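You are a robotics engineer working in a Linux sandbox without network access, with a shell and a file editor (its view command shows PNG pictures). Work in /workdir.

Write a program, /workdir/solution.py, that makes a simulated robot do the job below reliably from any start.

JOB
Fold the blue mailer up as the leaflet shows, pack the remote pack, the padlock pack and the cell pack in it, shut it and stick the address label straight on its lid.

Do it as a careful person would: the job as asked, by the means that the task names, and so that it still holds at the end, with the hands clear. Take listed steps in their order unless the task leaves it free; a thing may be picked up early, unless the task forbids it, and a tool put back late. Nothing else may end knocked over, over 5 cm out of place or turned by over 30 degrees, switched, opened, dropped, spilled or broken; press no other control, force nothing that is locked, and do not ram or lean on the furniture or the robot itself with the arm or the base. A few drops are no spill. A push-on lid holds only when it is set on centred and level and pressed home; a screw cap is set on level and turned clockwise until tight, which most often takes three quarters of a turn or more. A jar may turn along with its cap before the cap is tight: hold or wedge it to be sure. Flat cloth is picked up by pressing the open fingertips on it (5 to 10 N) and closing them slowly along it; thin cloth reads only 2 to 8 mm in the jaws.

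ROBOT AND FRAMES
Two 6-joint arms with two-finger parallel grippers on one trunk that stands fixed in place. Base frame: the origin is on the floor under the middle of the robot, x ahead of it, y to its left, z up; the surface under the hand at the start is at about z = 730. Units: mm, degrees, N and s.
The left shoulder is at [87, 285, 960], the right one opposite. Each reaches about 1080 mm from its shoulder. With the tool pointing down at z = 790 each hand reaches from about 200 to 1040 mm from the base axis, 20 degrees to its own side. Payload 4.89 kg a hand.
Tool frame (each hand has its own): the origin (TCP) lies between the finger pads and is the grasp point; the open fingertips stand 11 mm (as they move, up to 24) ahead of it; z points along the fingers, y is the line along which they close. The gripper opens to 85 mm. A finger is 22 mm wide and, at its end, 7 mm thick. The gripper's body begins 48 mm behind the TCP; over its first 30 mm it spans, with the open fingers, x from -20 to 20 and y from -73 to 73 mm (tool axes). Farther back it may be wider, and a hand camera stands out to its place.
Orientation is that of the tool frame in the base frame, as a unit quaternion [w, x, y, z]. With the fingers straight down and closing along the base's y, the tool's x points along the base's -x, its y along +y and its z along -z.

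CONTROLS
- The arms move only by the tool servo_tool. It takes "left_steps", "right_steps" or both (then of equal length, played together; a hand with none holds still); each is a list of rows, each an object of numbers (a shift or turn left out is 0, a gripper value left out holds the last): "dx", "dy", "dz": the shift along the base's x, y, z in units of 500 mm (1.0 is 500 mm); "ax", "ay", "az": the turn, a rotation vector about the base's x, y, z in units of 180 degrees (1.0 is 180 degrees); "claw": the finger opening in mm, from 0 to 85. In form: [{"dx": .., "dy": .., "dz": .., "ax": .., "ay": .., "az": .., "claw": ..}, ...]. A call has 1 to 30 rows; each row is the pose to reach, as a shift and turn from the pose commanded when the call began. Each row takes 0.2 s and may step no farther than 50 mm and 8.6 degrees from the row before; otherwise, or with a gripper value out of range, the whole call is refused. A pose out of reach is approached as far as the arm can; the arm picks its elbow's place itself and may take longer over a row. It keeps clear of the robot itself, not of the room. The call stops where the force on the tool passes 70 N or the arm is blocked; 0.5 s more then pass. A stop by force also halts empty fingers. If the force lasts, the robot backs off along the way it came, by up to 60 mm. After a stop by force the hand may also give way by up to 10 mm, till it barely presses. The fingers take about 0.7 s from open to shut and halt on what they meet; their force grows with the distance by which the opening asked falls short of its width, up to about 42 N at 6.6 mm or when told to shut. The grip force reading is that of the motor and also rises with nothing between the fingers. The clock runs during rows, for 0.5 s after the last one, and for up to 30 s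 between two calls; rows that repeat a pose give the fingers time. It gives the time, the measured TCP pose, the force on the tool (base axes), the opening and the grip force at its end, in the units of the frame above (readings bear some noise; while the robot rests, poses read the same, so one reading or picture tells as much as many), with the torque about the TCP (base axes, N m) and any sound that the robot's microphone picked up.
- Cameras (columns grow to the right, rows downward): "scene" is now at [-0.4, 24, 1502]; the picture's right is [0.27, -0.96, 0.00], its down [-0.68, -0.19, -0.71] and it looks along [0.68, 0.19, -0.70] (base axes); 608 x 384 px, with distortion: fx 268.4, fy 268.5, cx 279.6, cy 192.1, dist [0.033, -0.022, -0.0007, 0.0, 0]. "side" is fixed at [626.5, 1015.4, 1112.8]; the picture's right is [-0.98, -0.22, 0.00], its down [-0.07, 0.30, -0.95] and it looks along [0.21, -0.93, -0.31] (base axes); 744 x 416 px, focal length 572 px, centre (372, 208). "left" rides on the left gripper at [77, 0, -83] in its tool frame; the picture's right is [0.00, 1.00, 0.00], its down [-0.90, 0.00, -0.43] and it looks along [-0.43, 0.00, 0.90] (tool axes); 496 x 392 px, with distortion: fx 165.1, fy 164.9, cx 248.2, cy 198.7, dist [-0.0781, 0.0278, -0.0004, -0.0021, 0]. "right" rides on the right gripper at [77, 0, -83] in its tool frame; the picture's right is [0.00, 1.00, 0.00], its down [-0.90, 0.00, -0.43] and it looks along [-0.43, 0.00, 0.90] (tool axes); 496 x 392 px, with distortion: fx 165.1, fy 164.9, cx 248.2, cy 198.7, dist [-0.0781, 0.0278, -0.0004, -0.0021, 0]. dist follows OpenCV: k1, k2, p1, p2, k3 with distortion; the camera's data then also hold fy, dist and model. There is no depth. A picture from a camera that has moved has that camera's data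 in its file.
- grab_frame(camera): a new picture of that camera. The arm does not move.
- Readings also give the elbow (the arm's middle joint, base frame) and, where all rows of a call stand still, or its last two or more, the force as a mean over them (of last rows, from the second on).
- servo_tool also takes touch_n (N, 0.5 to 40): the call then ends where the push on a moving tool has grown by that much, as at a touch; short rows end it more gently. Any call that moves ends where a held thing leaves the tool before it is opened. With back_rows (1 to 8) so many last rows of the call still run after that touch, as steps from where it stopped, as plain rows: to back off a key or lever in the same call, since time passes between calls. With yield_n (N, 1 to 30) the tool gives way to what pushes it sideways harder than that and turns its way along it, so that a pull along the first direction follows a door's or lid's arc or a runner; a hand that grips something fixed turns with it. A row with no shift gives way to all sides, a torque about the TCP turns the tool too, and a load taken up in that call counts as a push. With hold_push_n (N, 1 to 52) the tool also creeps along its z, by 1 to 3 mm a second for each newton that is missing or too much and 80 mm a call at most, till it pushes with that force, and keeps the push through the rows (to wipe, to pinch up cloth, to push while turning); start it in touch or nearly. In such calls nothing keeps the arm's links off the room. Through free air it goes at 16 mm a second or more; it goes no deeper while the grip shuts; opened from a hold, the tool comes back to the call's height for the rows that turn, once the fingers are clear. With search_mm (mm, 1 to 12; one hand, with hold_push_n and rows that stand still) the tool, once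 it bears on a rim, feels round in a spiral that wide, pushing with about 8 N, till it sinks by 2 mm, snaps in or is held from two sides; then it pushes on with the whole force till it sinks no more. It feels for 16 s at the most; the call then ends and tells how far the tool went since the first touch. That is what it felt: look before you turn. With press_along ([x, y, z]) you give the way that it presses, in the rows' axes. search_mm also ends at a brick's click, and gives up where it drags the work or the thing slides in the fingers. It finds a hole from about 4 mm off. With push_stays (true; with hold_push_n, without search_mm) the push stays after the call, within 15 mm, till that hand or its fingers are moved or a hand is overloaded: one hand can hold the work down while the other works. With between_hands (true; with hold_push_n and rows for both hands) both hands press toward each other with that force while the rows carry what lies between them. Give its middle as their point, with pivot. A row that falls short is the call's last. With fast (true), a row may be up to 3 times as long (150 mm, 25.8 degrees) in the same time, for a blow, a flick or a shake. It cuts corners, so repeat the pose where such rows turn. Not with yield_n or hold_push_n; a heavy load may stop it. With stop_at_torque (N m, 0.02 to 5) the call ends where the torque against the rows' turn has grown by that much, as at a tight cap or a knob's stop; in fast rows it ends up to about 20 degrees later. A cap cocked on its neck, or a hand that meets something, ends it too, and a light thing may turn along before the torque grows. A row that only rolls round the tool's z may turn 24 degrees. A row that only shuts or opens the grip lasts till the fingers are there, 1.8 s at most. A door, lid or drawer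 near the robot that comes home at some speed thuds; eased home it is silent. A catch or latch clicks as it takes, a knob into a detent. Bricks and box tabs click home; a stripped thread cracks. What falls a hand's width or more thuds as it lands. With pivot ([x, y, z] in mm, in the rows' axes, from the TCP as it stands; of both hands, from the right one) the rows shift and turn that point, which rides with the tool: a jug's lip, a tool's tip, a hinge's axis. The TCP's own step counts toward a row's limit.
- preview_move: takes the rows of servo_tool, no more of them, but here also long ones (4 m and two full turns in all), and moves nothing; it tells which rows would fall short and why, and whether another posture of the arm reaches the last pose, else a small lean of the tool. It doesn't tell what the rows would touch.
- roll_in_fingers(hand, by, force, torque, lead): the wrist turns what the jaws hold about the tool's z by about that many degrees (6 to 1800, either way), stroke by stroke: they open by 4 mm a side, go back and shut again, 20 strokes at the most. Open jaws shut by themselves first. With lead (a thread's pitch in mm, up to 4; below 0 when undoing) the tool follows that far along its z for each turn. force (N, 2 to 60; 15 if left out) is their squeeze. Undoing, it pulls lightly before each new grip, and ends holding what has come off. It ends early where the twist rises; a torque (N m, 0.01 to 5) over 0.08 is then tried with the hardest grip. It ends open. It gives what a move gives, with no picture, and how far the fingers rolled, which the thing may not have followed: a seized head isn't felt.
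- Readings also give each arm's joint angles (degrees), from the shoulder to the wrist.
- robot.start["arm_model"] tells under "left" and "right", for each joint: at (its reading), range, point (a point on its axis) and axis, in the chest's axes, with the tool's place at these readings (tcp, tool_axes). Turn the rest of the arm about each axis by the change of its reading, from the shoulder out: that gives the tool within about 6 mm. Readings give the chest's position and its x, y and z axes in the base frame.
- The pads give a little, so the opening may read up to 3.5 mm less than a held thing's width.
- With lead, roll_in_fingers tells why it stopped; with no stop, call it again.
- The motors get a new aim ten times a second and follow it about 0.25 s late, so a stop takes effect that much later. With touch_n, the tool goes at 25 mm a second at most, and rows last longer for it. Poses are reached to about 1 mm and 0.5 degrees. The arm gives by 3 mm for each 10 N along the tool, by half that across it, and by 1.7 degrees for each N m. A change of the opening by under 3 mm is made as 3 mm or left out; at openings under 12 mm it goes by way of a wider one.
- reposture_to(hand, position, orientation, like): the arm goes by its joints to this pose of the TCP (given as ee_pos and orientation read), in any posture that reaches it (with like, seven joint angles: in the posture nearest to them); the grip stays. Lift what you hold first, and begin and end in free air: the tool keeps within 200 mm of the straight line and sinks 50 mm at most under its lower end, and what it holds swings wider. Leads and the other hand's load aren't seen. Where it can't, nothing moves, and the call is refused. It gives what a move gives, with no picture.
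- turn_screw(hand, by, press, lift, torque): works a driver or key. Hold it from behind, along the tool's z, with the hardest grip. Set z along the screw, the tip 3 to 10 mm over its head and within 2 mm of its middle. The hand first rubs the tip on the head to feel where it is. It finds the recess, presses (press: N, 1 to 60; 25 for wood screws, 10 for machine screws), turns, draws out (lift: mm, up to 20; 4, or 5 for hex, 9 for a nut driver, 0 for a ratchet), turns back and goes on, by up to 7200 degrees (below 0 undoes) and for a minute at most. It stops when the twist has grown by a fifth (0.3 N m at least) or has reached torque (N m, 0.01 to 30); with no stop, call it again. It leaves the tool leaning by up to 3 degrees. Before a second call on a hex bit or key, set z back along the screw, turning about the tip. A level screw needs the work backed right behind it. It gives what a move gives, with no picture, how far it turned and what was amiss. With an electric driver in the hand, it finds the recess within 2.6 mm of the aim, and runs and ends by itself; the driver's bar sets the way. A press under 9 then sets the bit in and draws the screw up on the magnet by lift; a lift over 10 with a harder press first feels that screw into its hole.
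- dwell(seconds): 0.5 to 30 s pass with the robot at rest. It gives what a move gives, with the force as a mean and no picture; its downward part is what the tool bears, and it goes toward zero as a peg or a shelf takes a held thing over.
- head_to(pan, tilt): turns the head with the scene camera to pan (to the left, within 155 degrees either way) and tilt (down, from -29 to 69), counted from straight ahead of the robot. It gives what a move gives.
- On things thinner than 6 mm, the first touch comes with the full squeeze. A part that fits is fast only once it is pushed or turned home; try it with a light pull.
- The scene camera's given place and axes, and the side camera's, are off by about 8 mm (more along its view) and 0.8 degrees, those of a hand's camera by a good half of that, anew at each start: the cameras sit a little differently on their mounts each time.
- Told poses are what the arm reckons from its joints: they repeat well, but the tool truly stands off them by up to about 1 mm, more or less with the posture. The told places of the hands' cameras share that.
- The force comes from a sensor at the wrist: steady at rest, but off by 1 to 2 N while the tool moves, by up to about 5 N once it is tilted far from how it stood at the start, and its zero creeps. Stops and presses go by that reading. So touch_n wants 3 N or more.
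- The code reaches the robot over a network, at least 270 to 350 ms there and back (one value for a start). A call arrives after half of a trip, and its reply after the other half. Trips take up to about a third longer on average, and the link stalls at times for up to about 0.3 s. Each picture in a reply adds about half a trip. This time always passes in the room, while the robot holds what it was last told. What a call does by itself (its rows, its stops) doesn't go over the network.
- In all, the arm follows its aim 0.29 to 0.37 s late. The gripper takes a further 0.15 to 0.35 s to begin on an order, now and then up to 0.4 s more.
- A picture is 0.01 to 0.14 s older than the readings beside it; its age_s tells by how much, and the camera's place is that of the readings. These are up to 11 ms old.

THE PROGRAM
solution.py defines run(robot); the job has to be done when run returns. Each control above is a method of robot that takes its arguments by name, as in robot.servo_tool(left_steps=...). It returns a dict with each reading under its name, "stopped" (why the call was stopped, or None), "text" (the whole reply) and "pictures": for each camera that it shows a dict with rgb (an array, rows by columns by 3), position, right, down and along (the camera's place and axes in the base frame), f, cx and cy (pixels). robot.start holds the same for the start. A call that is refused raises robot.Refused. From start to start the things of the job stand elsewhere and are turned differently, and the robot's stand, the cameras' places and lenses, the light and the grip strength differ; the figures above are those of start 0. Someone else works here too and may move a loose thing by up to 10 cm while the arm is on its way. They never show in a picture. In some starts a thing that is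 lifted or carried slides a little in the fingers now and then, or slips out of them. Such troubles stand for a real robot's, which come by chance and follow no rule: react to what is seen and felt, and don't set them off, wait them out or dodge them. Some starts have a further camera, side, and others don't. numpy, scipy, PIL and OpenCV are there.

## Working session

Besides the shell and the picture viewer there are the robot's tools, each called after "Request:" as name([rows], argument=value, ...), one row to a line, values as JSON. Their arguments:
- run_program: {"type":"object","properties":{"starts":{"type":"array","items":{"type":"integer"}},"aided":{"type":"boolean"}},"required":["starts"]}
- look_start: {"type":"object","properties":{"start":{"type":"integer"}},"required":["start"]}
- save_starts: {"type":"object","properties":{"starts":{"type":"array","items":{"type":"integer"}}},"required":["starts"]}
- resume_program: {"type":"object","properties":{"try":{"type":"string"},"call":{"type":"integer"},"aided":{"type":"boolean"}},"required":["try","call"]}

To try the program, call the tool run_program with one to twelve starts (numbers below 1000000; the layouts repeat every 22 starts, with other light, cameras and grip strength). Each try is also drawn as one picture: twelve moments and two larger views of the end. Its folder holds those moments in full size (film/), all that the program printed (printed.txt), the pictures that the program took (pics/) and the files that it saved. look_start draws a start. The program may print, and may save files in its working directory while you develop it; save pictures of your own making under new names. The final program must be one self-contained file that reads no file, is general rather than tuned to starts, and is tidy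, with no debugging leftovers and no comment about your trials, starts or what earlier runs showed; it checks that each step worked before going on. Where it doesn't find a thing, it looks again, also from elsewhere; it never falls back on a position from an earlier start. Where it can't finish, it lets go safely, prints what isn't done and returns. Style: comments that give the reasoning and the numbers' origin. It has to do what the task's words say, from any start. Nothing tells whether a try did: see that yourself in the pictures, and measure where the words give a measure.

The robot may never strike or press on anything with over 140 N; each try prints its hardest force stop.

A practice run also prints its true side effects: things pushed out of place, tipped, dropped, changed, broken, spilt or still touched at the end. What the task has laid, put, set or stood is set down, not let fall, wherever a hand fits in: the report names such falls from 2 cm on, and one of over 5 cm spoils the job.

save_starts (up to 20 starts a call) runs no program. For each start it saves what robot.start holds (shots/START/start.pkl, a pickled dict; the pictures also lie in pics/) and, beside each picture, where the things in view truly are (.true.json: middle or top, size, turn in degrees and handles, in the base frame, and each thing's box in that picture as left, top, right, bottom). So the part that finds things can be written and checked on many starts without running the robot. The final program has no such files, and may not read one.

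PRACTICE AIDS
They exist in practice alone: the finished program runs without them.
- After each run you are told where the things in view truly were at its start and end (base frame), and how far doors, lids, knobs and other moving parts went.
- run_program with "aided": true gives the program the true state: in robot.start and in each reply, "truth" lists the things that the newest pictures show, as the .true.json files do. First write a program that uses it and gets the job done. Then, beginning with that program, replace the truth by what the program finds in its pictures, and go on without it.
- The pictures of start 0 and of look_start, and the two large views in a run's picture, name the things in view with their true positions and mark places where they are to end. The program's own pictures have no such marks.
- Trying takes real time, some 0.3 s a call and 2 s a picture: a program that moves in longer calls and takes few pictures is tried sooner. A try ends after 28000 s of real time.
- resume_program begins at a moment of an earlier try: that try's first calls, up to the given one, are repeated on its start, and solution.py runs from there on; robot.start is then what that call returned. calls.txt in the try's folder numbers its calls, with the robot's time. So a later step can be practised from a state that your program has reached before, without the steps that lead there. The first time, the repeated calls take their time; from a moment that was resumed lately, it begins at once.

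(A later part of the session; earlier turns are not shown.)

```bash
cd /workdir && wc p/* && cat p/1_geo* p/8_run*
```

```text
  174  1010  6928 p/1_geo.py
  329  2551 18775 p/2_vision.py
  187  1119  8452 p/3_motion.py
  135   927  7126 p/4_scene.py
  505  3242 26648 p/5_fold.py
  350  2317 19303 p/6_pack.py
  147  1006  7662 p/7_label.py
   36   161  1524 p/8_run.py
 1863 12333 96418 total
"""Fold the blue mailer, put the three packs in it, shut it and stick the address label on its lid.

Seeing: the outlines of the mailer (a tree of hinged panels), the packs and the label are fitted to the colour edges
in the hand cameras' pictures. Moving: every pose is written in the frame of the thing that it works on. Each step
begins with a look and ends with a check by eye, ear or the jaws' opening; a step that fails is begun again.

Units are mm, degrees, N and s. Sizes were measured on the things, and the angles to which the creases are bent come
from how this board springs back.
"""
import re
from contextlib import contextmanager, suppress
from itertools import product

import cv2
import numpy as np
from scipy.spatial.transform import Rotation

# ---------------------------------------------------------------- geometry

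TABLE = 730.0                       # height of the table top, from the task
DOWN = np.diag([-1.0, 1.0, -1.0])   # fingers down, closing along y, camera on the robot's side
MIRROR = np.diag([1.0, -1.0, 1.0])
LEFT, RIGHT = 1, -1                 # a hand, or a side of the mailer, by the sign of its y
FRONT, BACK = -1, 1
NAME = {LEFT: 'left', RIGHT: 'right'}


class Trouble(Exception):
    """A step that did not work."""


def vec(*x):
    return np.array(x, float)


def sind(a):
    return np.sin(np.radians(a))


def cosd(a):
    return np.cos(np.radians(a))


def heading(a):
    return vec(cosd(a), sind(a))


def bearing(d):
    return np.degrees(np.arctan2(d[1], d[0]))


def wrap(a, period=360):
    return (a + period / 2) % period - period / 2


def rx(a):
    return np.array([[1, 0, 0], [0, cosd(a), -sind(a)], [0, sind(a), cosd(a)]])


def ry(a):
    return np.array([[cosd(a), 0, sind(a)], [0, 1, 0], [-sind(a), 0, cosd(a)]])


def rz(a):
    return np.array([[cosd(a), -sind(a), 0], [sind(a), cosd(a), 0], [0, 0, 1]])


def pointing(z, x):
    """The tool orientation with the fingers along z and the camera's side toward x."""
    z = vec(*z) / np.linalg.norm(z)
    x = vec(*x) - z * (z @ vec(*x))
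    x /= np.linalg.norm(x)
    return np.c_[x, np.cross(z, x), z]


def rectangle(u0, u1, v0, v1):
    return [(u0, v0), (u1, v0), (u1, v1), (u0, v1)]


def rim(corners, pitch=6):
    """Points along a polygon's edges (clear of its corners) and the edges' directions."""
    corners = np.array(corners, float)
    points, along = [], []
    for a, b in zip(corners, np.roll(corners, -1, axis=0)):
        length = np.linalg.norm(b - a)
        n = max(1, int(round(length / pitch)))
        points += [a + (b - a) * (k + .5) / n for k in range(n)]
        along += [(b - a) / length] * n
    return np.array(points), np.array(along)


class Face:
    """A flat piece of a thing, in its own plane z = 0; it is `thick` thick."""

    def __init__(self, corners, thick=0.0, pitch=6):
        corners = np.c_[np.array(corners, float), np.zeros(len(corners))]
        self.thick = thick
        self.points, self.along = rim(corners, pitch)
        # Edges are drawn in short pieces because the lens bends them.
        self.outline = np.vstack([np.linspace(a, b, int(np.linalg.norm(b - a) / 20) + 1, endpoint=False)
                                  for a, b in zip(corners, np.roll(corners, -1, axis=0))])


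def placed(state):
    """Rotation and origin of a thing from its state (a dict with x, y, yaw and perhaps z, roll, pitch)."""
    return (rz(state['yaw']) @ ry(state.get('pitch', 0)) @ rx(state.get('roll', 0)),
            vec(state['x'], state['y'], TABLE + state.get('z', 0)))


class Block:
    """A cuboid that stands on its state's place, its length along its own x."""

    def __init__(self, length, width, height):
        self.size = length, width, height
        a, b = length / 2, width / 2
        self.parts = [(Face(rectangle(-a, a, -b, b), pitch=3), np.eye(3), vec(0, 0, height))]
        if height > 1:
            for k in (1, -1):
                self.parts += [(Face(rectangle(-a, a, 0, height), pitch=3), rx(90), vec(0, k * b, 0)),
                               (Face(rectangle(-b, b, 0, height), pitch=3), rz(90) @ rx(90), vec(k * a, 0, 0))]

    def faces(self, state):
        R, p = placed(state)
        return [(face, R @ Q, p + R @ q) for face, Q, q in self.parts]


# The mailer's own frame: u from the front wall toward the lid, v to the left, w up from the table,
# the origin under the middle of the bottom. All sizes were measured on the flat blank.
BOARD = 3.0          # thickness; creases lie in the middle of it
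HALF_U = 51.4        # front and back creases
HALF_V = 93.4        # side creases
EAR_V = 89.8         # ear creases
WING_V = 81.8        # wing creases
WALL = 62.4          # height of the walls above their creases
STRIP = 6.6          # width of the strip between outer and inner side wall
LID = 99.0           # from the lid's crease to the tuck's


class Mailer:
    """The blank as a tree of panels. A state holds each crease's angle under the panel's name."""

    def __init__(self):
        self.panels = []
        self.add('bottom', None, (0, 0), None, rectangle(-HALF_U, HALF_U, -HALF_V, HALF_V))
        self.add('front', 'bottom', (-HALF_U, 0), ry,
                 [(0, -EAR_V), (0, EAR_V), (-62, EAR_V), (-62, 9), (-52, 6), (-52, -6), (-62, -9), (-62, -EAR_V)])
        self.add('back', 'bottom', (HALF_U, 0), lambda a: ry(-a), rectangle(0, WALL, -EAR_V, EAR_V))
        self.add('lid', 'back', (WALL, 0), lambda a: ry(-a), rectangle(0, LID, -WING_V, WING_V))
        self.add('tuck', 'lid', (LID, 0), lambda a: ry(-a),
                 [(0, -77), (40, -77), (53, -71), (59, -57), (59, 57), (53, 71), (40, 77), (0, 77)])
        for s in (LEFT, RIGHT):
            def side(name, parent, at, corners, s=s):
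                self.add((name, s), parent, (0, s * at), lambda a: rx(s * a), [(u, s * v) for u, v in corners])
            ear = [(3.6, 0), (3.2, 42), (5, 46), (43, 46), (58.2, 22), (58.5, 0)]
            side('front ear', 'front', EAR_V, [(-u, v) for u, v in ear])
            side('back ear', 'back', EAR_V, ear)
            side('wing', 'lid', WING_V, [(2, 0), (5, 14), (14, 29), (28, 43), (46.5, 53.5), (76, 53.5), (95, 0)])
            side('outer', 'bottom', HALF_V, rectangle(-52.5, 52.5, 0, 63))
            side('strip', ('outer', s), 63, rectangle(-48.7, 48.7, 0, STRIP))
            side('inner', ('strip', s), STRIP, [(-48.7, 0), (48.7, 0), (45, 61.2), (-45, 61.2)])

    def add(self, name, parent, at, hinge, corners):
        self.panels.append((name, parent, vec(*at, 0), hinge, Face(corners, BOARD)))

    def faces(self, state):
        R, p = placed(state)
        frames = {'bottom': (R, p + R[:, 2] * BOARD / 2)}
        for name, parent, at, hinge, _ in self.panels[1:]:
            R, p = frames[parent]
            frames[name] = R @ hinge(state.get(name, 0)), p + R @ at
        return [(face, *frames[name]) for name, _, _, _, face in self.panels]


MAILER = Mailer()


# ---------------------------------------------------------------- the job

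def plan(scene, folding, packing, labelling):
    return [('find the things', scene.survey),
            ('clear the work place', packing.make_room),
            ('raise the back and front walls', folding.raise_ends),
            ('fold the right side', folding.fold_right),
            ('fold the left side', folding.fold_left),
            *[(f'pack the {name}', lambda name=name: packing.stow(name)) for name in PACKS],
            ('fold the tuck and the wings', folding.fold_flaps),
            ('shut the lid', folding.shut_lid),
            ('lay the label on the lid', labelling.lay),
            ('press the label down', labelling.press)]


def run(robot):
    scene = Scene(Arms(robot))
    folding = Folding(scene)
    steps = plan(scene, folding, Packing(scene, folding), Labelling(scene))
    for k, (what, step) in enumerate(steps):
        # Each step begins by looking at how things stand, so after a mishap it can simply be begun again.
        # The tries leave room for each of the three packs to slip twice.
        for _ in range(8):
            try:
                step()
                break
            except (Trouble, robot.Refused) as trouble:
                print(f'Could not {what}: {trouble}.')
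                scene.let_go()
        else:
            print('Not done:', '; '.join(what for what, _ in steps[k:]))
            return
    scene.let_go()
    print('The mailer is folded, packed, shut and labelled.')
```

```bash
cd /workdir && cp solution.py w/final_v2.py && grep -n "CHEAT\|RESUME\|truth\|open(" solution.py | head
```

```text
(no output)
```

Request:
run_program(starts=[112,113,114,115,116,117,118,119,120,121,126,130], aided=false)

```text
start 112: the program ran to its end; ended at 831 s after 421 calls; force stops 0; side effects: none; picture: runs/054_start112/film.png
truly, at the start (base frame, mm): blue mailer middle [773.0, 171.0, 731.0], turned -91.0 degrees; remote pack middle [723.0, -89.0, 739.0], turned -84.0 degrees; blue mailer inside top [777.0, 171.0, 733.0], turned -91.0 degrees; padlock pack middle [910.0, -1.0, 738.0], turned 45.0 degrees; cell pack middle [658.0, 10.0, 738.0], turned -90.0 degrees; address label middle [926.0, 446.0, 806.0], turned -72.0 degrees; green lead middle [727.0, -170.0, 734.0]; black lead middle [726.0, -275.0, 734.0]; black plug middle [818.0, -249.0, 737.0], turned -90.0 degrees; green plug middle [828.0, -196.0, 737.0], turned -90.0 degrees; black plug middle [818.0, -301.0, 737.0], turned -90.0 degrees; green plug middle [828.0, -144.0, 737.0], turned -90.0 degrees; white lead middle [726.0, -380.0, 734.0]; white plug middle [817.0, -354.0, 737.0], turned -90.0 degrees; blue mailer left front ear middle [694.0, 285.0, 731.0], turned to -0.0 degrees (shut 90.0, open 0.0); blue mailer right inner wall middle [769.0, -23.0, 731.0], turned to -0.0 degrees (shut 90.0, open 0.0)
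truly, at the end (base frame, mm): blue mailer middle [687.0, 216.0, 731.0], turned -90.0 degrees; remote pack middle [695.0, 266.0, 742.0], turned -92.0 degrees; blue mailer inside top [691.0, 216.0, 733.0], turned -90.0 degrees; padlock pack middle [696.0, 159.0, 741.0], turned -87.0 degrees; cell pack middle [694.0, 209.0, 741.0], turned -89.0 degrees; address label middle [688.0, 219.0, 794.0], turned -89.0 degrees; blue mailer left wall top middle [686.0, 306.0, 794.0], turned to 94.4 degrees (shut 90.0, open 0.0); blue mailer left front ear middle [657.0, 306.0, 762.0], turned to 89.4 degrees (shut 90.0, open 0.0); blue mailer left outer wall middle [686.0, 310.0, 763.0], turned to 89.6 degrees (shut 90.0, open 0.0); blue mailer left lid wing middle [688.0, 297.0, 769.0], turned to 93.4 degrees (shut 90.0, open 0.0); blue mailer left inner wall middle [686.0, 302.0, 763.0], turned to 85.0 degrees (shut 90.0, open 0.0); blue mailer left back ear middle [714.0, 306.0, 761.0], turned to 89.5 degrees (shut 90.0, open 0.0); white lead middle [726.0, -380.0, 734.0]; blue mailer lid middle [687.0, 216.0, 792.0], turned to 91.5 degrees (shut 90.0, open 0.0); black lead middle [726.0, -275.0, 734.0]; blue mailer front wall middle [635.0, 216.0, 763.0], turned to 89.2 degrees (shut 90.0, open 0.0)
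truly, parts that move: blue mailer left front ear turns from 90 (shut) to 0 (open) degrees: -0 at the start, -0 to 172 on the way, 89.4 at the end; blue mailer right inner wall turns from 90 (shut) to 0 (open) degrees: -0 at the start, -0 to 109.5 on the way, 92.9 at the end; blue mailer front wall turns from 90 (shut) to 0 (open) degrees: 0 at the start, 0 to 96.3 on the way, 89.2 at the end; blue mailer left wall top turns from 90 (shut) to 0 (open) degrees: -0 at the start, -0 to 99.2 on the way, 94.4 at the end; blue mailer left inner wall turns from 90 (shut) to 0 (open) degrees: -0 at the start, -0 to 109.9 on the way, 85 at the end; blue mailer left outer wall turns from 90 (shut) to 0 (open) degrees: -0 at the start, -0 to 90.4 on the way, 89.6 at the end; blue mailer back wall turns from 90 (shut) to 0 (open) degrees: -0 at the start, -0 to 149.8 on the way, 91.2 at the end; blue mailer right back ear turns from 90 (shut) to 0 (open) degrees: 0 at the start, -33.5 to 172 on the way, 89.5 at the end
The label lies 4 mm from the middle of the lid, turned by 1 degrees.
The mailer is folded, packed, shut and labelled.

start 113: the program ran to its end; ended at 885 s after 453 calls; force stops 0; side effects: none; picture: runs/054_start113/film.png
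truly, at the start (base frame, mm): blue mailer middle [752.0, 160.0, 731.0], turned -103.0 degrees; remote pack middle [691.0, -87.0, 739.0], turned -99.0 degrees; blue mailer inside top [756.0, 160.0, 733.0], turned -103.0 degrees; padlock pack middle [924.0, -86.0, 738.0], turned 93.0 degrees; cell pack middle [839.0, -70.0, 738.0], turned 85.0 degrees; address label middle [914.0, 462.0, 806.0], turned -98.0 degrees; green lead middle [727.0, -170.0, 734.0]; blue mailer right inner wall middle [709.0, -28.0, 731.0], turned to -0.0 degrees (shut 90.0, open 0.0); blue mailer left front ear middle [698.0, 288.0, 731.0], turned to -0.0 degrees (shut 90.0, open 0.0); blue mailer right wall top middle [716.0, 5.0, 731.0], turned to -0.0 degrees (shut 90.0, open 0.0); blue mailer right front ear middle [647.0, 69.0, 731.0], turned to -0.0 degrees (shut 90.0, open 0.0); blue mailer left wall top middle [788.0, 316.0, 731.0], turned to -0.0 degrees (shut 90.0, open 0.0); blue mailer left outer wall middle [780.0, 282.0, 731.0], turned to -0.0 degrees (shut 90.0, open 0.0); blue mailer left inner wall middle [796.0, 349.0, 731.0], turned to -0.0 degrees (shut 90.0, open 0.0); black lead middle [726.0, -275.0, 734.0]; blue mailer right outer wall middle [724.0, 39.0, 731.0], turned to -0.0 degrees (shut 90.0, open 0.0)
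truly, at the end (base frame, mm): blue mailer middle [685.0, 220.0, 731.0], turned -90.0 degrees; remote pack middle [691.0, 269.0, 742.0], turned -91.0 degrees; blue mailer inside top [689.0, 220.0, 733.0], turned -90.0 degrees; padlock pack middle [691.0, 167.0, 741.0], turned 92.0 degrees; cell pack middle [691.0, 217.0, 741.0], turned 90.0 degrees; address label middle [687.0, 223.0, 794.0], turned -92.0 degrees; blue mailer left wall top middle [686.0, 311.0, 794.0], turned to 91.5 degrees (shut 90.0, open 0.0); blue mailer left front ear middle [657.0, 311.0, 762.0], turned to 89.4 degrees (shut 90.0, open 0.0); blue mailer left outer wall middle [686.0, 314.0, 763.0], turned to 89.6 degrees (shut 90.0, open 0.0); blue mailer left lid wing middle [687.0, 301.0, 769.0], turned to 93.4 degrees (shut 90.0, open 0.0); blue mailer left inner wall middle [686.0, 307.0, 764.0], turned to 87.8 degrees (shut 90.0, open 0.0); blue mailer left back ear middle [714.0, 310.0, 761.0], turned to 89.5 degrees (shut 90.0, open 0.0); white lead middle [726.0, -380.0, 734.0]; blue mailer lid middle [685.0, 220.0, 792.0], turned to 91.5 degrees (shut 90.0, open 0.0); black lead middle [726.0, -275.0, 734.0]; blue mailer front wall middle [633.0, 221.0, 763.0], turned to 89.3 degrees (shut 90.0, open 0.0)
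truly, parts that move: blue mailer right inner wall turns from 90 (shut) to 0 (open) degrees: -0 at the start, -0 to 99 on the way, 89.7 at the end; blue mailer left front ear turns from 90 (shut) to 0 (open) degrees: -0 at the start, -0 to 172 on the way, 89.4 at the end; blue mailer right wall top turns from 90 (shut) to 0 (open) degrees: -0 at the start, -0 to 98.9 on the way, 89.7 at the end; blue mailer right front ear turns from 90 (shut) to 0 (open) degrees: -0 at the start, -0 to 172 on the way, 89.4 at the end; blue mailer left wall top turns from 90 (shut) to 0 (open) degrees: -0 at the start, -0 to 99.4 on the way, 91.5 at the end; blue mailer left outer wall turns from 90 (shut) to 0 (open) degrees: -0 at the start, -0 to 90.4 on the way, 89.6 at the end; blue mailer left inner wall turns from 90 (shut) to 0 (open) degrees: -0 at the start, -0 to 109.8 on the way, 87.8 at the end; blue mailer right outer wall turns from 90 (shut) to 0 (open) degrees: -0 at the start, -0.1 to 90.4 on the way, 89.6 at the end
The label lies 3 mm from the middle of the lid, turned by -1 degrees.
The mailer is folded, packed, shut and labelled.

start 114: the program ran to its end; ended at 898 s after 469 calls; force stops 0; side effects: none; picture: runs/054_start114/film.png
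truly, at the start (base frame, mm): blue mailer middle [753.0, 316.0, 731.0], turned -85.0 degrees; remote pack middle [691.0, 101.0, 739.0], turned -3.0 degrees; blue mailer inside top [757.0, 316.0, 733.0], turned -85.0 degrees; padlock pack middle [770.0, 15.0, 738.0], turned -48.0 degrees; cell pack middle [1008.0, 184.0, 738.0], turned -40.0 degrees; address label middle [940.0, 577.0, 806.0], turned -113.0 degrees; blue mailer left front ear middle [662.0, 421.0, 731.0], turned to -0.0 degrees (shut 90.0, open 0.0); blue mailer left outer wall middle [742.0, 441.0, 731.0], turned to -0.0 degrees (shut 90.0, open 0.0); blue mailer left wall top middle [739.0, 475.0, 731.0], turned to -0.0 degrees (shut 90.0, open 0.0); blue mailer left inner wall middle [737.0, 509.0, 731.0], turned to -0.0 degrees (shut 90.0, open 0.0); blue mailer front wall middle [670.0, 309.0, 731.0], turned to 0.0 degrees (shut 90.0, open 0.0); blue mailer left back ear middle [825.0, 435.0, 731.0], turned to 0.0 degrees (shut 90.0, open 0.0); blue mailer back wall middle [835.0, 323.0, 731.0], turned to -0.0 degrees (shut 90.0, open 0.0); blue mailer right front ear middle [681.0, 197.0, 731.0], turned to -0.0 degrees (shut 90.0, open 0.0); blue mailer left lid wing middle [908.0, 434.0, 731.0], turned to 0.0 degrees (shut 90.0, open 0.0); blue mailer right outer wall middle [763.0, 191.0, 731.0], turned to -0.0 degrees (shut 90.0, open 0.0)
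truly, at the end (base frame, mm): blue mailer middle [717.0, 218.0, 731.0], turned -89.0 degrees; remote pack middle [722.0, 272.0, 742.0], turned -91.0 degrees; blue mailer inside top [721.0, 218.0, 733.0], turned -89.0 degrees; padlock pack middle [726.0, 164.0, 741.0], turned -85.0 degrees; cell pack middle [723.0, 215.0, 741.0], turned -89.0 degrees; address label middle [720.0, 222.0, 794.0], turned -89.0 degrees; blue mailer left wall top middle [716.0, 309.0, 794.0], turned to 93.0 degrees (shut 90.0, open 0.0); blue mailer left front ear middle [687.0, 308.0, 762.0], turned to 89.4 degrees (shut 90.0, open 0.0); blue mailer left outer wall middle [716.0, 312.0, 763.0], turned to 89.6 degrees (shut 90.0, open 0.0); blue mailer left lid wing middle [718.0, 300.0, 769.0], turned to 92.1 degrees (shut 90.0, open 0.0); blue mailer left inner wall middle [716.0, 305.0, 763.0], turned to 86.3 degrees (shut 90.0, open 0.0); blue mailer left back ear middle [744.0, 309.0, 761.0], turned to 89.5 degrees (shut 90.0, open 0.0); blue mailer lid middle [718.0, 218.0, 792.0], turned to 91.5 degrees (shut 90.0, open 0.0); blue mailer front wall middle [665.0, 218.0, 763.0], turned to 89.3 degrees (shut 90.0, open 0.0); blue mailer tuck flap middle [668.0, 218.0, 762.0], turned to 88.1 degrees (shut 90.0, open 0.0); white lead middle [776.0, -280.0, 734.0]
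truly, parts that move: blue mailer left front ear turns from 90 (shut) to 0 (open) degrees: -0 at the start, -0 to 172 on the way, 89.4 at the end; blue mailer left outer wall turns from 90 (shut) to 0 (open) degrees: -0 at the start, -0 to 90.4 on the way, 89.6 at the end; blue mailer left wall top turns from 90 (shut) to 0 (open) degrees: -0 at the start, -0 to 99.3 on the way, 93 at the end; blue mailer left inner wall turns from 90 (shut) to 0 (open) degrees: -0 at the start, -0 to 100.4 on the way, 86.3 at the end; blue mailer front wall turns from 90 (shut) to 0 (open) degrees: 0 at the start, 0 to 96.3 on the way, 89.3 at the end; blue mailer left back ear turns from 90 (shut) to 0 (open) degrees: 0 at the start, -14.1 to 172 on the way, 89.5 at the end; blue mailer back wall turns from 90 (shut) to 0 (open) degrees: -0 at the start, -0 to 149.4 on the way, 91.2 at the end; blue mailer right front ear turns from 90 (shut) to 0 (open) degrees: -0 at the start, -0 to 172 on the way, 89.4 at the end
The label lies 4 mm from the middle of the lid, turned by 0 degrees.
The mailer is folded, packed, shut and labelled.

start 115: the program ran to its end; ended at 885 s after 429 calls; force stops 0; side effects: none; picture: runs/054_start115/film.png
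truly, at the start (base frame, mm): blue mailer middle [705.0, 253.0, 731.0], turned -81.0 degrees; remote pack middle [650.0, 16.0, 739.0], turned -17.0 degrees; blue mailer inside top [709.0, 254.0, 733.0], turned -81.0 degrees; padlock pack middle [793.0, -25.0, 738.0], turned -109.0 degrees; cell pack middle [881.0, 30.0, 738.0], turned 25.0 degrees; address label middle [896.0, 514.0, 806.0], turned -102.0 degrees; blue mailer left front ear middle [608.0, 352.0, 731.0], turned to -0.0 degrees (shut 90.0, open 0.0); green lead middle [727.0, -120.0, 734.0]; blue mailer left wall top middle [681.0, 411.0, 731.0], turned to -0.0 degrees (shut 90.0, open 0.0); blue mailer left outer wall middle [686.0, 377.0, 731.0], turned to -0.0 degrees (shut 90.0, open 0.0); blue mailer front wall middle [623.0, 241.0, 731.0], turned to 0.0 degrees (shut 90.0, open 0.0); blue mailer left inner wall middle [676.0, 445.0, 731.0], turned to -0.0 degrees (shut 90.0, open 0.0); black lead middle [727.0, -225.0, 734.0]; blue mailer right inner wall middle [734.0, 61.0, 731.0], turned to -0.0 degrees (shut 90.0, open 0.0); green plug middle [828.0, -94.0, 737.0], turned -90.0 degrees; green plug middle [828.0, -146.0, 737.0], turned -90.0 degrees
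truly, at the end (base frame, mm): blue mailer middle [683.0, 219.0, 731.0], turned -90.0 degrees; remote pack middle [688.0, 268.0, 742.0], turned -91.0 degrees; blue mailer inside top [687.0, 220.0, 733.0], turned -90.0 degrees; padlock pack middle [690.0, 166.0, 741.0], turned -87.0 degrees; cell pack middle [688.0, 216.0, 741.0], turned -89.0 degrees; address label middle [684.0, 223.0, 794.0], turned -91.0 degrees; blue mailer left wall top middle [682.0, 310.0, 794.0], turned to 94.7 degrees (shut 90.0, open 0.0); blue mailer left front ear middle [653.0, 309.0, 762.0], turned to 89.4 degrees (shut 90.0, open 0.0); blue mailer left outer wall middle [682.0, 313.0, 763.0], turned to 89.6 degrees (shut 90.0, open 0.0); blue mailer left lid wing middle [684.0, 301.0, 769.0], turned to 92.0 degrees (shut 90.0, open 0.0); blue mailer left inner wall middle [682.0, 306.0, 763.0], turned to 84.7 degrees (shut 90.0, open 0.0); blue mailer left back ear middle [710.0, 310.0, 761.0], turned to 89.5 degrees (shut 90.0, open 0.0); white lead middle [726.0, -330.0, 734.0]; blue mailer lid middle [683.0, 219.0, 792.0], turned to 91.5 degrees (shut 90.0, open 0.0); blue mailer front wall middle [631.0, 219.0, 763.0], turned to 89.3 degrees (shut 90.0, open 0.0); blue mailer tuck flap middle [634.0, 219.0, 762.0], turned to 88.1 degrees (shut 90.0, open 0.0)
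truly, parts that move: blue mailer left front ear turns from 90 (shut) to 0 (open) degrees: -0 at the start, -0 to 172 on the way, 89.4 at the end; blue mailer left wall top turns from 90 (shut) to 0 (open) degrees: -0 at the start, -0 to 99.3 on the way, 94.7 at the end; blue mailer left outer wall turns from 90 (shut) to 0 (open) degrees: -0 at the start, -0 to 90.4 on the way, 89.6 at the end; blue mailer front wall turns from 90 (shut) to 0 (open) degrees: 0 at the start, 0 to 95.4 on the way, 89.3 at the end; blue mailer left inner wall turns from 90 (shut) to 0 (open) degrees: -0 at the start, -0 to 105.1 on the way, 84.7 at the end; blue mailer right inner wall turns from 90 (shut) to 0 (open) degrees: -0 at the start, -0 to 105 on the way, 92 at the end; blue mailer left back ear turns from 90 (shut) to 0 (open) degrees: 0 at the start, -12.6 to 172 on the way, 89.5 at the end; blue mailer right front ear turns from 90 (shut) to 0 (open) degrees: -0 at the start, -0 to 172 on the way, 89.4 at the end
The label lies 4 mm from the middle of the lid, turned by -2 degrees.
The mailer is folded, packed, shut and labelled.

start 116: the program ran to its end; ended at 999 s after 479 calls; force stops 0; side effects: none; picture: runs/054_start116/film.png
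truly, at the start (base frame, mm): blue mailer middle [719.0, 258.0, 731.0], turned -72.0 degrees; remote pack middle [674.0, -10.0, 739.0], turned 82.0 degrees; blue mailer inside top [722.0, 259.0, 733.0], turned -72.0 degrees; padlock pack middle [832.0, -5.0, 738.0], turned 17.0 degrees; cell pack middle [907.0, 72.0, 738.0], turned -165.0 degrees; address label middle [929.0, 530.0, 806.0], turned -122.0 degrees; green lead middle [727.0, -120.0, 734.0]; blue mailer left front ear middle [606.0, 340.0, 731.0], turned to -0.0 degrees (shut 90.0, open 0.0); black lead middle [727.0, -225.0, 734.0]; green plug middle [828.0, -94.0, 737.0], turned -90.0 degrees; blue mailer left inner wall middle [659.0, 443.0, 731.0], turned to -0.0 degrees (shut 90.0, open 0.0); blue mailer left wall top middle [670.0, 410.0, 731.0], turned to -0.0 degrees (shut 90.0, open 0.0); green plug middle [828.0, -146.0, 737.0], turned -90.0 degrees; blue mailer right front ear middle [675.0, 126.0, 731.0], turned to -0.0 degrees (shut 90.0, open 0.0); blue mailer left outer wall middle [680.0, 377.0, 731.0], turned to -0.0 degrees (shut 90.0, open 0.0); blue mailer right inner wall middle [778.0, 74.0, 731.0], turned to -0.0 degrees (shut 90.0, open 0.0)
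truly, at the end (base frame, mm): blue mailer middle [685.0, 219.0, 731.0], turned -89.0 degrees; remote pack middle [691.0, 271.0, 742.0], turned -90.0 degrees; blue mailer inside top [689.0, 219.0, 733.0], turned -89.0 degrees; padlock pack middle [704.0, 164.0, 741.0], turned 96.0 degrees; cell pack middle [691.0, 214.0, 741.0], turned 91.0 degrees; address label middle [688.0, 222.0, 794.0], turned -89.0 degrees; blue mailer left wall top middle [684.0, 309.0, 794.0], turned to 91.7 degrees (shut 90.0, open 0.0); blue mailer left front ear middle [655.0, 309.0, 762.0], turned to 89.4 degrees (shut 90.0, open 0.0); blue mailer left outer wall middle [684.0, 312.0, 763.0], turned to 89.6 degrees (shut 90.0, open 0.0); blue mailer left lid wing middle [685.0, 300.0, 769.0], turned to 92.9 degrees (shut 90.0, open 0.0); blue mailer left inner wall middle [684.0, 305.0, 764.0], turned to 87.7 degrees (shut 90.0, open 0.0); blue mailer left back ear middle [712.0, 309.0, 761.0], turned to 89.5 degrees (shut 90.0, open 0.0); white lead middle [726.0, -330.0, 734.0]; blue mailer lid middle [685.0, 219.0, 792.0], turned to 91.5 degrees (shut 90.0, open 0.0); blue mailer front wall middle [633.0, 218.0, 763.0], turned to 89.3 degrees (shut 90.0, open 0.0); blue mailer tuck flap middle [636.0, 218.0, 762.0], turned to 88.1 degrees (shut 90.0, open 0.0)
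truly, parts that move: blue mailer left front ear turns from 90 (shut) to 0 (open) degrees: -0 at the start, -0 to 172 on the way, 89.4 at the end; blue mailer left inner wall turns from 90 (shut) to 0 (open) degrees: -0 at the start, -0 to 109.5 on the way, 87.7 at the end; blue mailer left wall top turns from 90 (shut) to 0 (open) degrees: -0 at the start, -0 to 98.9 on the way, 91.7 at the end; blue mailer right front ear turns from 90 (shut) to 0 (open) degrees: -0 at the start, -0 to 172 on the way, 89.4 at the end; blue mailer left outer wall turns from 90 (shut) to 0 (open) degrees: -0 at the start, -0 to 90.4 on the way, 89.6 at the end; blue mailer right inner wall turns from 90 (shut) to 0 (open) degrees: -0 at the start, -0 to 109.4 on the way, 92.9 at the end; blue mailer front wall turns from 90 (shut) to 0 (open) degrees: 0 at the start, 0 to 95.9 on the way, 89.3 at the end; blue mailer left back ear turns from 90 (shut) to 0 (open) degrees: 0 at the start, -13 to 172 on the way, 89.5 at the end
Could not pack the remote pack: something slipped out of the right hand.
The label lies 4 mm from the middle of the lid, turned by 0 degrees.
The mailer is folded, packed, shut and labelled.

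start 117: the program ran to its end; ended at 891 s after 437 calls; force stops 0; side effects: none; picture: runs/054_start117/film.png
truly, at the start (base frame, mm): blue mailer middle [720.0, 291.0, 731.0], turned -92.0 degrees; remote pack middle [668.0, -15.0, 739.0], turned -164.0 degrees; blue mailer inside top [724.0, 291.0, 733.0], turned -92.0 degrees; padlock pack middle [784.0, -16.0, 738.0], turned 52.0 degrees; cell pack middle [911.0, 76.0, 738.0], turned -170.0 degrees; address label middle [930.0, 507.0, 806.0], turned -110.0 degrees; blue mailer left front ear middle [643.0, 407.0, 731.0], turned to -0.0 degrees (shut 90.0, open 0.0); blue mailer left wall top middle [727.0, 451.0, 731.0], turned to -0.0 degrees (shut 90.0, open 0.0); blue mailer left inner wall middle [728.0, 485.0, 731.0], turned to -0.0 degrees (shut 90.0, open 0.0); blue mailer left outer wall middle [725.0, 416.0, 731.0], turned to -0.0 degrees (shut 90.0, open 0.0); green lead middle [727.0, -120.0, 734.0]; blue mailer right inner wall middle [713.0, 97.0, 731.0], turned to -0.0 degrees (shut 90.0, open 0.0); blue mailer front wall middle [638.0, 294.0, 731.0], turned to 0.0 degrees (shut 90.0, open 0.0); blue mailer left back ear middle [806.0, 400.0, 731.0], turned to 0.0 degrees (shut 90.0, open 0.0); blue mailer right wall top middle [714.0, 131.0, 731.0], turned to -0.0 degrees (shut 90.0, open 0.0); blue mailer right front ear middle [635.0, 182.0, 731.0], turned to -0.0 degrees (shut 90.0, open 0.0)
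truly, at the end (base frame, mm): blue mailer middle [683.0, 215.0, 731.0], turned -89.0 degrees; remote pack middle [688.0, 266.0, 742.0], turned -90.0 degrees; blue mailer inside top [687.0, 215.0, 733.0], turned -89.0 degrees; padlock pack middle [690.0, 160.0, 741.0], turned 92.0 degrees; cell pack middle [689.0, 209.0, 741.0], turned 91.0 degrees; address label middle [687.0, 217.0, 794.0], turned -89.0 degrees; blue mailer left wall top middle [682.0, 305.0, 794.0], turned to 92.7 degrees (shut 90.0, open 0.0); blue mailer left front ear middle [653.0, 304.0, 762.0], turned to 89.4 degrees (shut 90.0, open 0.0); blue mailer left outer wall middle [682.0, 308.0, 763.0], turned to 89.6 degrees (shut 90.0, open 0.0); blue mailer left lid wing middle [684.0, 295.0, 769.0], turned to 93.1 degrees (shut 90.0, open 0.0); blue mailer left inner wall middle [682.0, 301.0, 764.0], turned to 86.6 degrees (shut 90.0, open 0.0); blue mailer left back ear middle [711.0, 305.0, 761.0], turned to 89.5 degrees (shut 90.0, open 0.0); white lead middle [727.0, -330.0, 734.0]; blue mailer lid middle [684.0, 215.0, 792.0], turned to 91.5 degrees (shut 90.0, open 0.0); blue mailer front wall middle [632.0, 214.0, 763.0], turned to 89.3 degrees (shut 90.0, open 0.0); blue mailer tuck flap middle [635.0, 214.0, 762.0], turned to 88.1 degrees (shut 90.0, open 0.0)
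truly, parts that move: blue mailer left front ear turns from 90 (shut) to 0 (open) degrees: -0 at the start, -0 to 172 on the way, 89.4 at the end; blue mailer left wall top turns from 90 (shut) to 0 (open) degrees: -0 at the start, -0 to 99.4 on the way, 92.7 at the end; blue mailer left inner wall turns from 90 (shut) to 0 (open) degrees: -0 at the start, -0 to 107.2 on the way, 86.6 at the end; blue mailer left outer wall turns from 90 (shut) to 0 (open) degrees: -0 at the start, -0 to 90.4 on the way, 89.6 at the end; blue mailer right inner wall turns from 90 (shut) to 0 (open) degrees: -0 at the start, -0 to 109.5 on the way, 92.9 at the end; blue mailer front wall turns from 90 (shut) to 0 (open) degrees: 0 at the start, 0 to 95.9 on the way, 89.3 at the end; blue mailer left back ear turns from 90 (shut) to 0 (open) degrees: 0 at the start, -13.4 to 172 on the way, 89.5 at the end; blue mailer right wall top turns from 90 (shut) to 0 (open) degrees: -0 at the start, -0 to 99.3 on the way, 86.4 at the end
The label lies 2 mm from the middle of the lid, turned by -0 degrees.
The mailer is folded, packed, shut and labelled.

start 118: the program ran to its end; ended at 869 s after 435 calls; force stops 0; side effects: none; picture: runs/054_start118/film.png
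truly, at the start (base frame, mm): blue mailer middle [745.0, 193.0, 731.0], turned -78.0 degrees; remote pack middle [668.0, -13.0, 739.0], turned -169.0 degrees; blue mailer inside top [749.0, 193.0, 733.0], turned -78.0 degrees; padlock pack middle [923.0, -51.0, 738.0], turned -127.0 degrees; cell pack middle [787.0, -80.0, 738.0], turned 26.0 degrees; address label middle [851.0, 433.0, 806.0], turned -94.0 degrees; blue mailer left front ear middle [643.0, 286.0, 731.0], turned to -0.0 degrees (shut 90.0, open 0.0); blue mailer left inner wall middle [706.0, 382.0, 731.0], turned to -0.0 degrees (shut 90.0, open 0.0); blue mailer left wall top middle [713.0, 349.0, 731.0], turned to -0.0 degrees (shut 90.0, open 0.0); blue mailer left outer wall middle [720.0, 315.0, 731.0], turned to -0.0 degrees (shut 90.0, open 0.0); blue mailer front wall middle [664.0, 176.0, 731.0], turned to 0.0 degrees (shut 90.0, open 0.0); blue mailer left back ear middle [802.0, 319.0, 731.0], turned to 0.0 degrees (shut 90.0, open 0.0)
truly, at the end (base frame, mm): blue mailer middle [684.0, 219.0, 731.0], turned -88.0 degrees; remote pack middle [691.0, 266.0, 742.0], turned -89.0 degrees; blue mailer inside top [688.0, 219.0, 733.0], turned -88.0 degrees; padlock pack middle [692.0, 164.0, 741.0], turned -85.0 degrees; cell pack middle [690.0, 213.0, 741.0], turned 93.0 degrees; address label middle [685.0, 220.0, 794.0], turned -90.0 degrees; blue mailer left wall top middle [681.0, 309.0, 794.0], turned to 92.7 degrees (shut 90.0, open 0.0); blue mailer left front ear middle [652.0, 308.0, 762.0], turned to 89.4 degrees (shut 90.0, open 0.0); blue mailer left outer wall middle [681.0, 312.0, 763.0], turned to 89.6 degrees (shut 90.0, open 0.0); blue mailer left lid wing middle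 [683.0, 299.0, 769.0], turned to 93.0 degrees (shut 90.0, open 0.0); blue mailer left inner wall middle [681.0, 305.0, 764.0], turned to 86.7 degrees (shut 90.0, open 0.0); blue mailer left back ear middle [710.0, 310.0, 761.0], turned to 89.5 degrees (shut 90.0, open 0.0); white lead middle [726.0, -380.0, 734.0]; blue mailer lid middle [684.0, 219.0, 792.0], turned to 91.5 degrees (shut 90.0, open 0.0); black lead middle [726.0, -275.0, 734.0]; blue mailer front wall middle [632.0, 217.0, 763.0], turned to 89.2 degrees (shut 90.0, open 0.0)
truly, parts that move: blue mailer left front ear turns from 90 (shut) to 0 (open) degrees: -0 at the start, -0 to 172 on the way, 89.4 at the end; blue mailer left inner wall turns from 90 (shut) to 0 (open) degrees: -0 at the start, -0 to 101.2 on the way, 86.7 at the end; blue mailer left wall top turns from 90 (shut) to 0 (open) degrees: -0 at the start, -0 to 98.9 on the way, 92.7 at the end; blue mailer left outer wall turns from 90 (shut) to 0 (open) degrees: -0 at the start, -0 to 90.4 on the way, 89.6 at the end; blue mailer front wall turns from 90 (shut) to 0 (open) degrees: 0 at the start, 0 to 96.6 on the way, 89.2 at the end; blue mailer left back ear turns from 90 (shut) to 0 (open) degrees: 0 at the start, -13.2 to 172 on the way, 89.5 at the end; blue mailer back wall turns from 90 (shut) to 0 (open) degrees: -0 at the start, -0 to 148.9 on the way, 91.2 at the end; blue mailer right back ear turns from 90 (shut) to 0 (open) degrees: 0 at the start, -30 to 172 on the way, 89.5 at the end
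Could not clear the work place: the remote pack is not in the right hand.
The label lies 4 mm from the middle of the lid, turned by -2 degrees.
The mailer is folded, packed, shut and labelled.

start 119: the program ran to its end; ended at 932 s after 508 calls; force stops 0; side effects: none; picture: runs/054_start119/film.png
truly, at the start (base frame, mm): blue mailer middle [778.0, 244.0, 731.0], turned -82.0 degrees; remote pack middle [716.0, -25.0, 739.0], turned 165.0 degrees; blue mailer inside top [782.0, 245.0, 733.0], turned -82.0 degrees; padlock pack middle [904.0, 3.0, 738.0], turned 1.0 degrees; cell pack middle [974.0, -17.0, 738.0], turned 75.0 degrees; address label middle [873.0, 482.0, 806.0], turned -89.0 degrees; blue mailer left front ear middle [682.0, 345.0, 731.0], turned to -0.0 degrees (shut 90.0, open 0.0); blue mailer front wall middle [696.0, 233.0, 731.0], turned to 0.0 degrees (shut 90.0, open 0.0); blue mailer left outer wall middle [761.0, 368.0, 731.0], turned to -0.0 degrees (shut 90.0, open 0.0); blue mailer left wall top middle [757.0, 403.0, 731.0], turned to -0.0 degrees (shut 90.0, open 0.0); blue mailer left inner wall middle [752.0, 436.0, 731.0], turned to -0.0 degrees (shut 90.0, open 0.0); blue mailer right front ear middle [712.0, 122.0, 731.0], turned to -0.0 degrees (shut 90.0, open 0.0); blue mailer left back ear middle [844.0, 366.0, 731.0], turned to 0.0 degrees (shut 90.0, open 0.0); blue mailer back wall middle [860.0, 255.0, 731.0], turned to -0.0 degrees (shut 90.0, open 0.0); blue mailer right outer wall middle [794.0, 120.0, 731.0], turned to -0.0 degrees (shut 90.0, open 0.0); green lead middle [777.0, -120.0, 734.0]
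truly, at the end (base frame, mm): blue mailer middle [724.0, 217.0, 731.0], turned -90.0 degrees; remote pack middle [728.0, 268.0, 742.0], turned 89.0 degrees; blue mailer inside top [728.0, 217.0, 733.0], turned -90.0 degrees; padlock pack middle [729.0, 162.0, 741.0], turned -88.0 degrees; cell pack middle [728.0, 212.0, 741.0], turned 91.0 degrees; address label middle [725.0, 219.0, 794.0], turned -89.0 degrees; blue mailer left wall top middle [723.0, 308.0, 795.0], turned to 89.3 degrees (shut 90.0, open 0.0); blue mailer left front ear middle [694.0, 307.0, 762.0], turned to 89.4 degrees (shut 90.0, open 0.0); blue mailer left outer wall middle [723.0, 311.0, 763.0], turned to 89.6 degrees (shut 90.0, open 0.0); blue mailer left lid wing middle [725.0, 298.0, 769.0], turned to 92.8 degrees (shut 90.0, open 0.0); blue mailer left inner wall middle [723.0, 304.0, 764.0], turned to 90.0 degrees (shut 90.0, open 0.0); blue mailer left back ear middle [751.0, 308.0, 761.0], turned to 89.5 degrees (shut 90.0, open 0.0); white lead middle [776.0, -330.0, 734.0]; blue mailer lid middle [724.0, 217.0, 792.0], turned to 91.5 degrees (shut 90.0, open 0.0); blue mailer front wall middle [672.0, 217.0, 763.0], turned to 89.3 degrees (shut 90.0, open 0.0); blue mailer tuck flap middle [675.0, 217.0, 762.0], turned to 88.1 degrees (shut 90.0, open 0.0)
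truly, parts that move: blue mailer left front ear turns from 90 (shut) to 0 (open) degrees: -0 at the start, -0 to 172 on the way, 89.4 at the end; blue mailer front wall turns from 90 (shut) to 0 (open) degrees: 0 at the start, 0 to 96.1 on the way, 89.3 at the end; blue mailer left outer wall turns from 90 (shut) to 0 (open) degrees: -0 at the start, -0 to 90.4 on the way, 89.6 at the end; blue mailer left wall top turns from 90 (shut) to 0 (open) degrees: -0 at the start, -0 to 99.4 on the way, 89.3 at the end; blue mailer left inner wall turns from 90 (shut) to 0 (open) degrees: -0 at the start, -0 to 109.6 on the way, 90 at the end; blue mailer right front ear turns from 90 (shut) to 0 (open) degrees: -0 at the start, -0 to 172 on the way, 89.4 at the end; blue mailer left back ear turns from 90 (shut) to 0 (open) degrees: 0 at the start, -12 to 172 on the way, 89.5 at the end; blue mailer back wall turns from 90 (shut) to 0 (open) degrees: -0 at the start, -0 to 148.4 on the way, 91.2 at the end
Could not clear the work place: something slipped out of the right hand.
The label lies 3 mm from the middle of the lid, turned by 0 degrees.
The mailer is folded, packed, shut and labelled.

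start 120: the program ran to its end; ended at 970 s after 485 calls; force stops 0; side effects: none; picture: runs/054_start120/film.png
truly, at the start (base frame, mm): blue mailer middle [697.0, 234.0, 731.0], turned -107.0 degrees; remote pack middle [682.0, -34.0, 739.0], turned 48.0 degrees; blue mailer inside top [701.0, 233.0, 733.0], turned -107.0 degrees; padlock pack middle [900.0, 20.0, 738.0], turned 167.0 degrees; cell pack middle [1001.0, -31.0, 738.0], turned 122.0 degrees; address label middle [835.0, 485.0, 806.0], turned -87.0 degrees; blue mailer left front ear middle [651.0, 365.0, 731.0], turned to -0.0 degrees (shut 90.0, open 0.0); green lead middle [727.0, -120.0, 734.0]; blue mailer front wall middle [618.0, 258.0, 731.0], turned to -0.0 degrees (shut 90.0, open 0.0); blue mailer right inner wall middle [642.0, 49.0, 731.0], turned to -0.0 degrees (shut 90.0, open 0.0); blue mailer left outer wall middle [733.0, 354.0, 731.0], turned to -0.0 degrees (shut 90.0, open 0.0); blue mailer left wall top middle [742.0, 388.0, 731.0], turned to -0.0 degrees (shut 90.0, open 0.0); black lead middle [727.0, -225.0, 734.0]; blue mailer right wall top middle [651.0, 81.0, 731.0], turned to -0.0 degrees (shut 90.0, open 0.0); blue mailer left inner wall middle [752.0, 420.0, 731.0], turned to -0.0 degrees (shut 90.0, open 0.0); green plug middle [828.0, -94.0, 737.0], turned -90.0 degrees
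truly, at the end (base frame, mm): blue mailer middle [617.0, 216.0, 731.0], turned -89.0 degrees; remote pack middle [620.0, 270.0, 742.0], turned 91.0 degrees; blue mailer inside top [621.0, 216.0, 733.0], turned -89.0 degrees; padlock pack middle [622.0, 155.0, 741.0], turned 95.0 degrees; cell pack middle [624.0, 211.0, 741.0], turned 91.0 degrees; address label middle [835.0, 485.0, 806.0], turned -87.0 degrees; blue mailer left wall top middle [616.0, 306.0, 794.0], turned to 91.2 degrees (shut 90.0, open 0.0); blue mailer left lid wing middle [612.0, 296.0, 784.0], turned to 93.3 degrees (shut 90.0, open 0.0); blue mailer left outer wall middle [616.0, 309.0, 763.0], turned to 89.6 degrees (shut 90.0, open 0.0); blue mailer left inner wall middle [616.0, 302.0, 764.0], turned to 88.2 degrees (shut 90.0, open 0.0); blue mailer left back ear middle [644.0, 306.0, 761.0], turned to 89.5 degrees (shut 90.0, open 0.0); blue mailer left front ear middle [587.0, 305.0, 762.0], turned to 89.4 degrees (shut 90.0, open 0.0); white lead middle [726.0, -330.0, 734.0]; blue mailer lid middle [619.0, 216.0, 806.0], turned to 75.4 degrees (shut 90.0, open 0.0); blue mailer tuck flap middle [570.0, 215.0, 790.0], turned to 101.5 degrees (shut 90.0, open 0.0); blue mailer back wall middle [668.0, 217.0, 763.0], turned to 91.1 degrees (shut 90.0, open 0.0)
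truly, parts that move: blue mailer left front ear turns from 90 (shut) to 0 (open) degrees: -0 at the start, -0 to 172 on the way, 89.4 at the end; blue mailer front wall turns from 90 (shut) to 0 (open) degrees: -0 at the start, -0 to 95.2 on the way, 89.9 at the end; blue mailer right inner wall turns from 90 (shut) to 0 (open) degrees: -0 at the start, -0 to 109.7 on the way, 92.5 at the end; blue mailer left outer wall turns from 90 (shut) to 0 (open) degrees: -0 at the start, -0 to 90.4 on the way, 89.6 at the end; blue mailer left wall top turns from 90 (shut) to 0 (open) degrees: -0 at the start, -0 to 98.8 on the way, 91.2 at the end; blue mailer right wall top turns from 90 (shut) to 0 (open) degrees: -0 at the start, -0 to 99.1 on the way, 86.9 at the end; blue mailer left inner wall turns from 90 (shut) to 0 (open) degrees: -0 at the start, -0 to 105.6 on the way, 88.2 at the end; blue mailer left back ear turns from 90 (shut) to 0 (open) degrees: 0 at the start, -13.1 to 172 on the way, 89.5 at the end
Could not shut the lid: the lid panel stands at 75 degrees.
Could not shut the lid: the lid panel stands at 76 degrees.
Could not shut the lid: the lid panel stands at 78 degrees.
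Could not shut the lid: the lid panel stands at 78 degrees.
Could not shut the lid: the lid panel stands at 76 degrees.
Could not shut the lid: the lid panel stands at 76 degrees.
Could not shut the lid: the lid panel stands at 78 degrees.
Could not shut the lid: the lid panel stands at 75 degrees.
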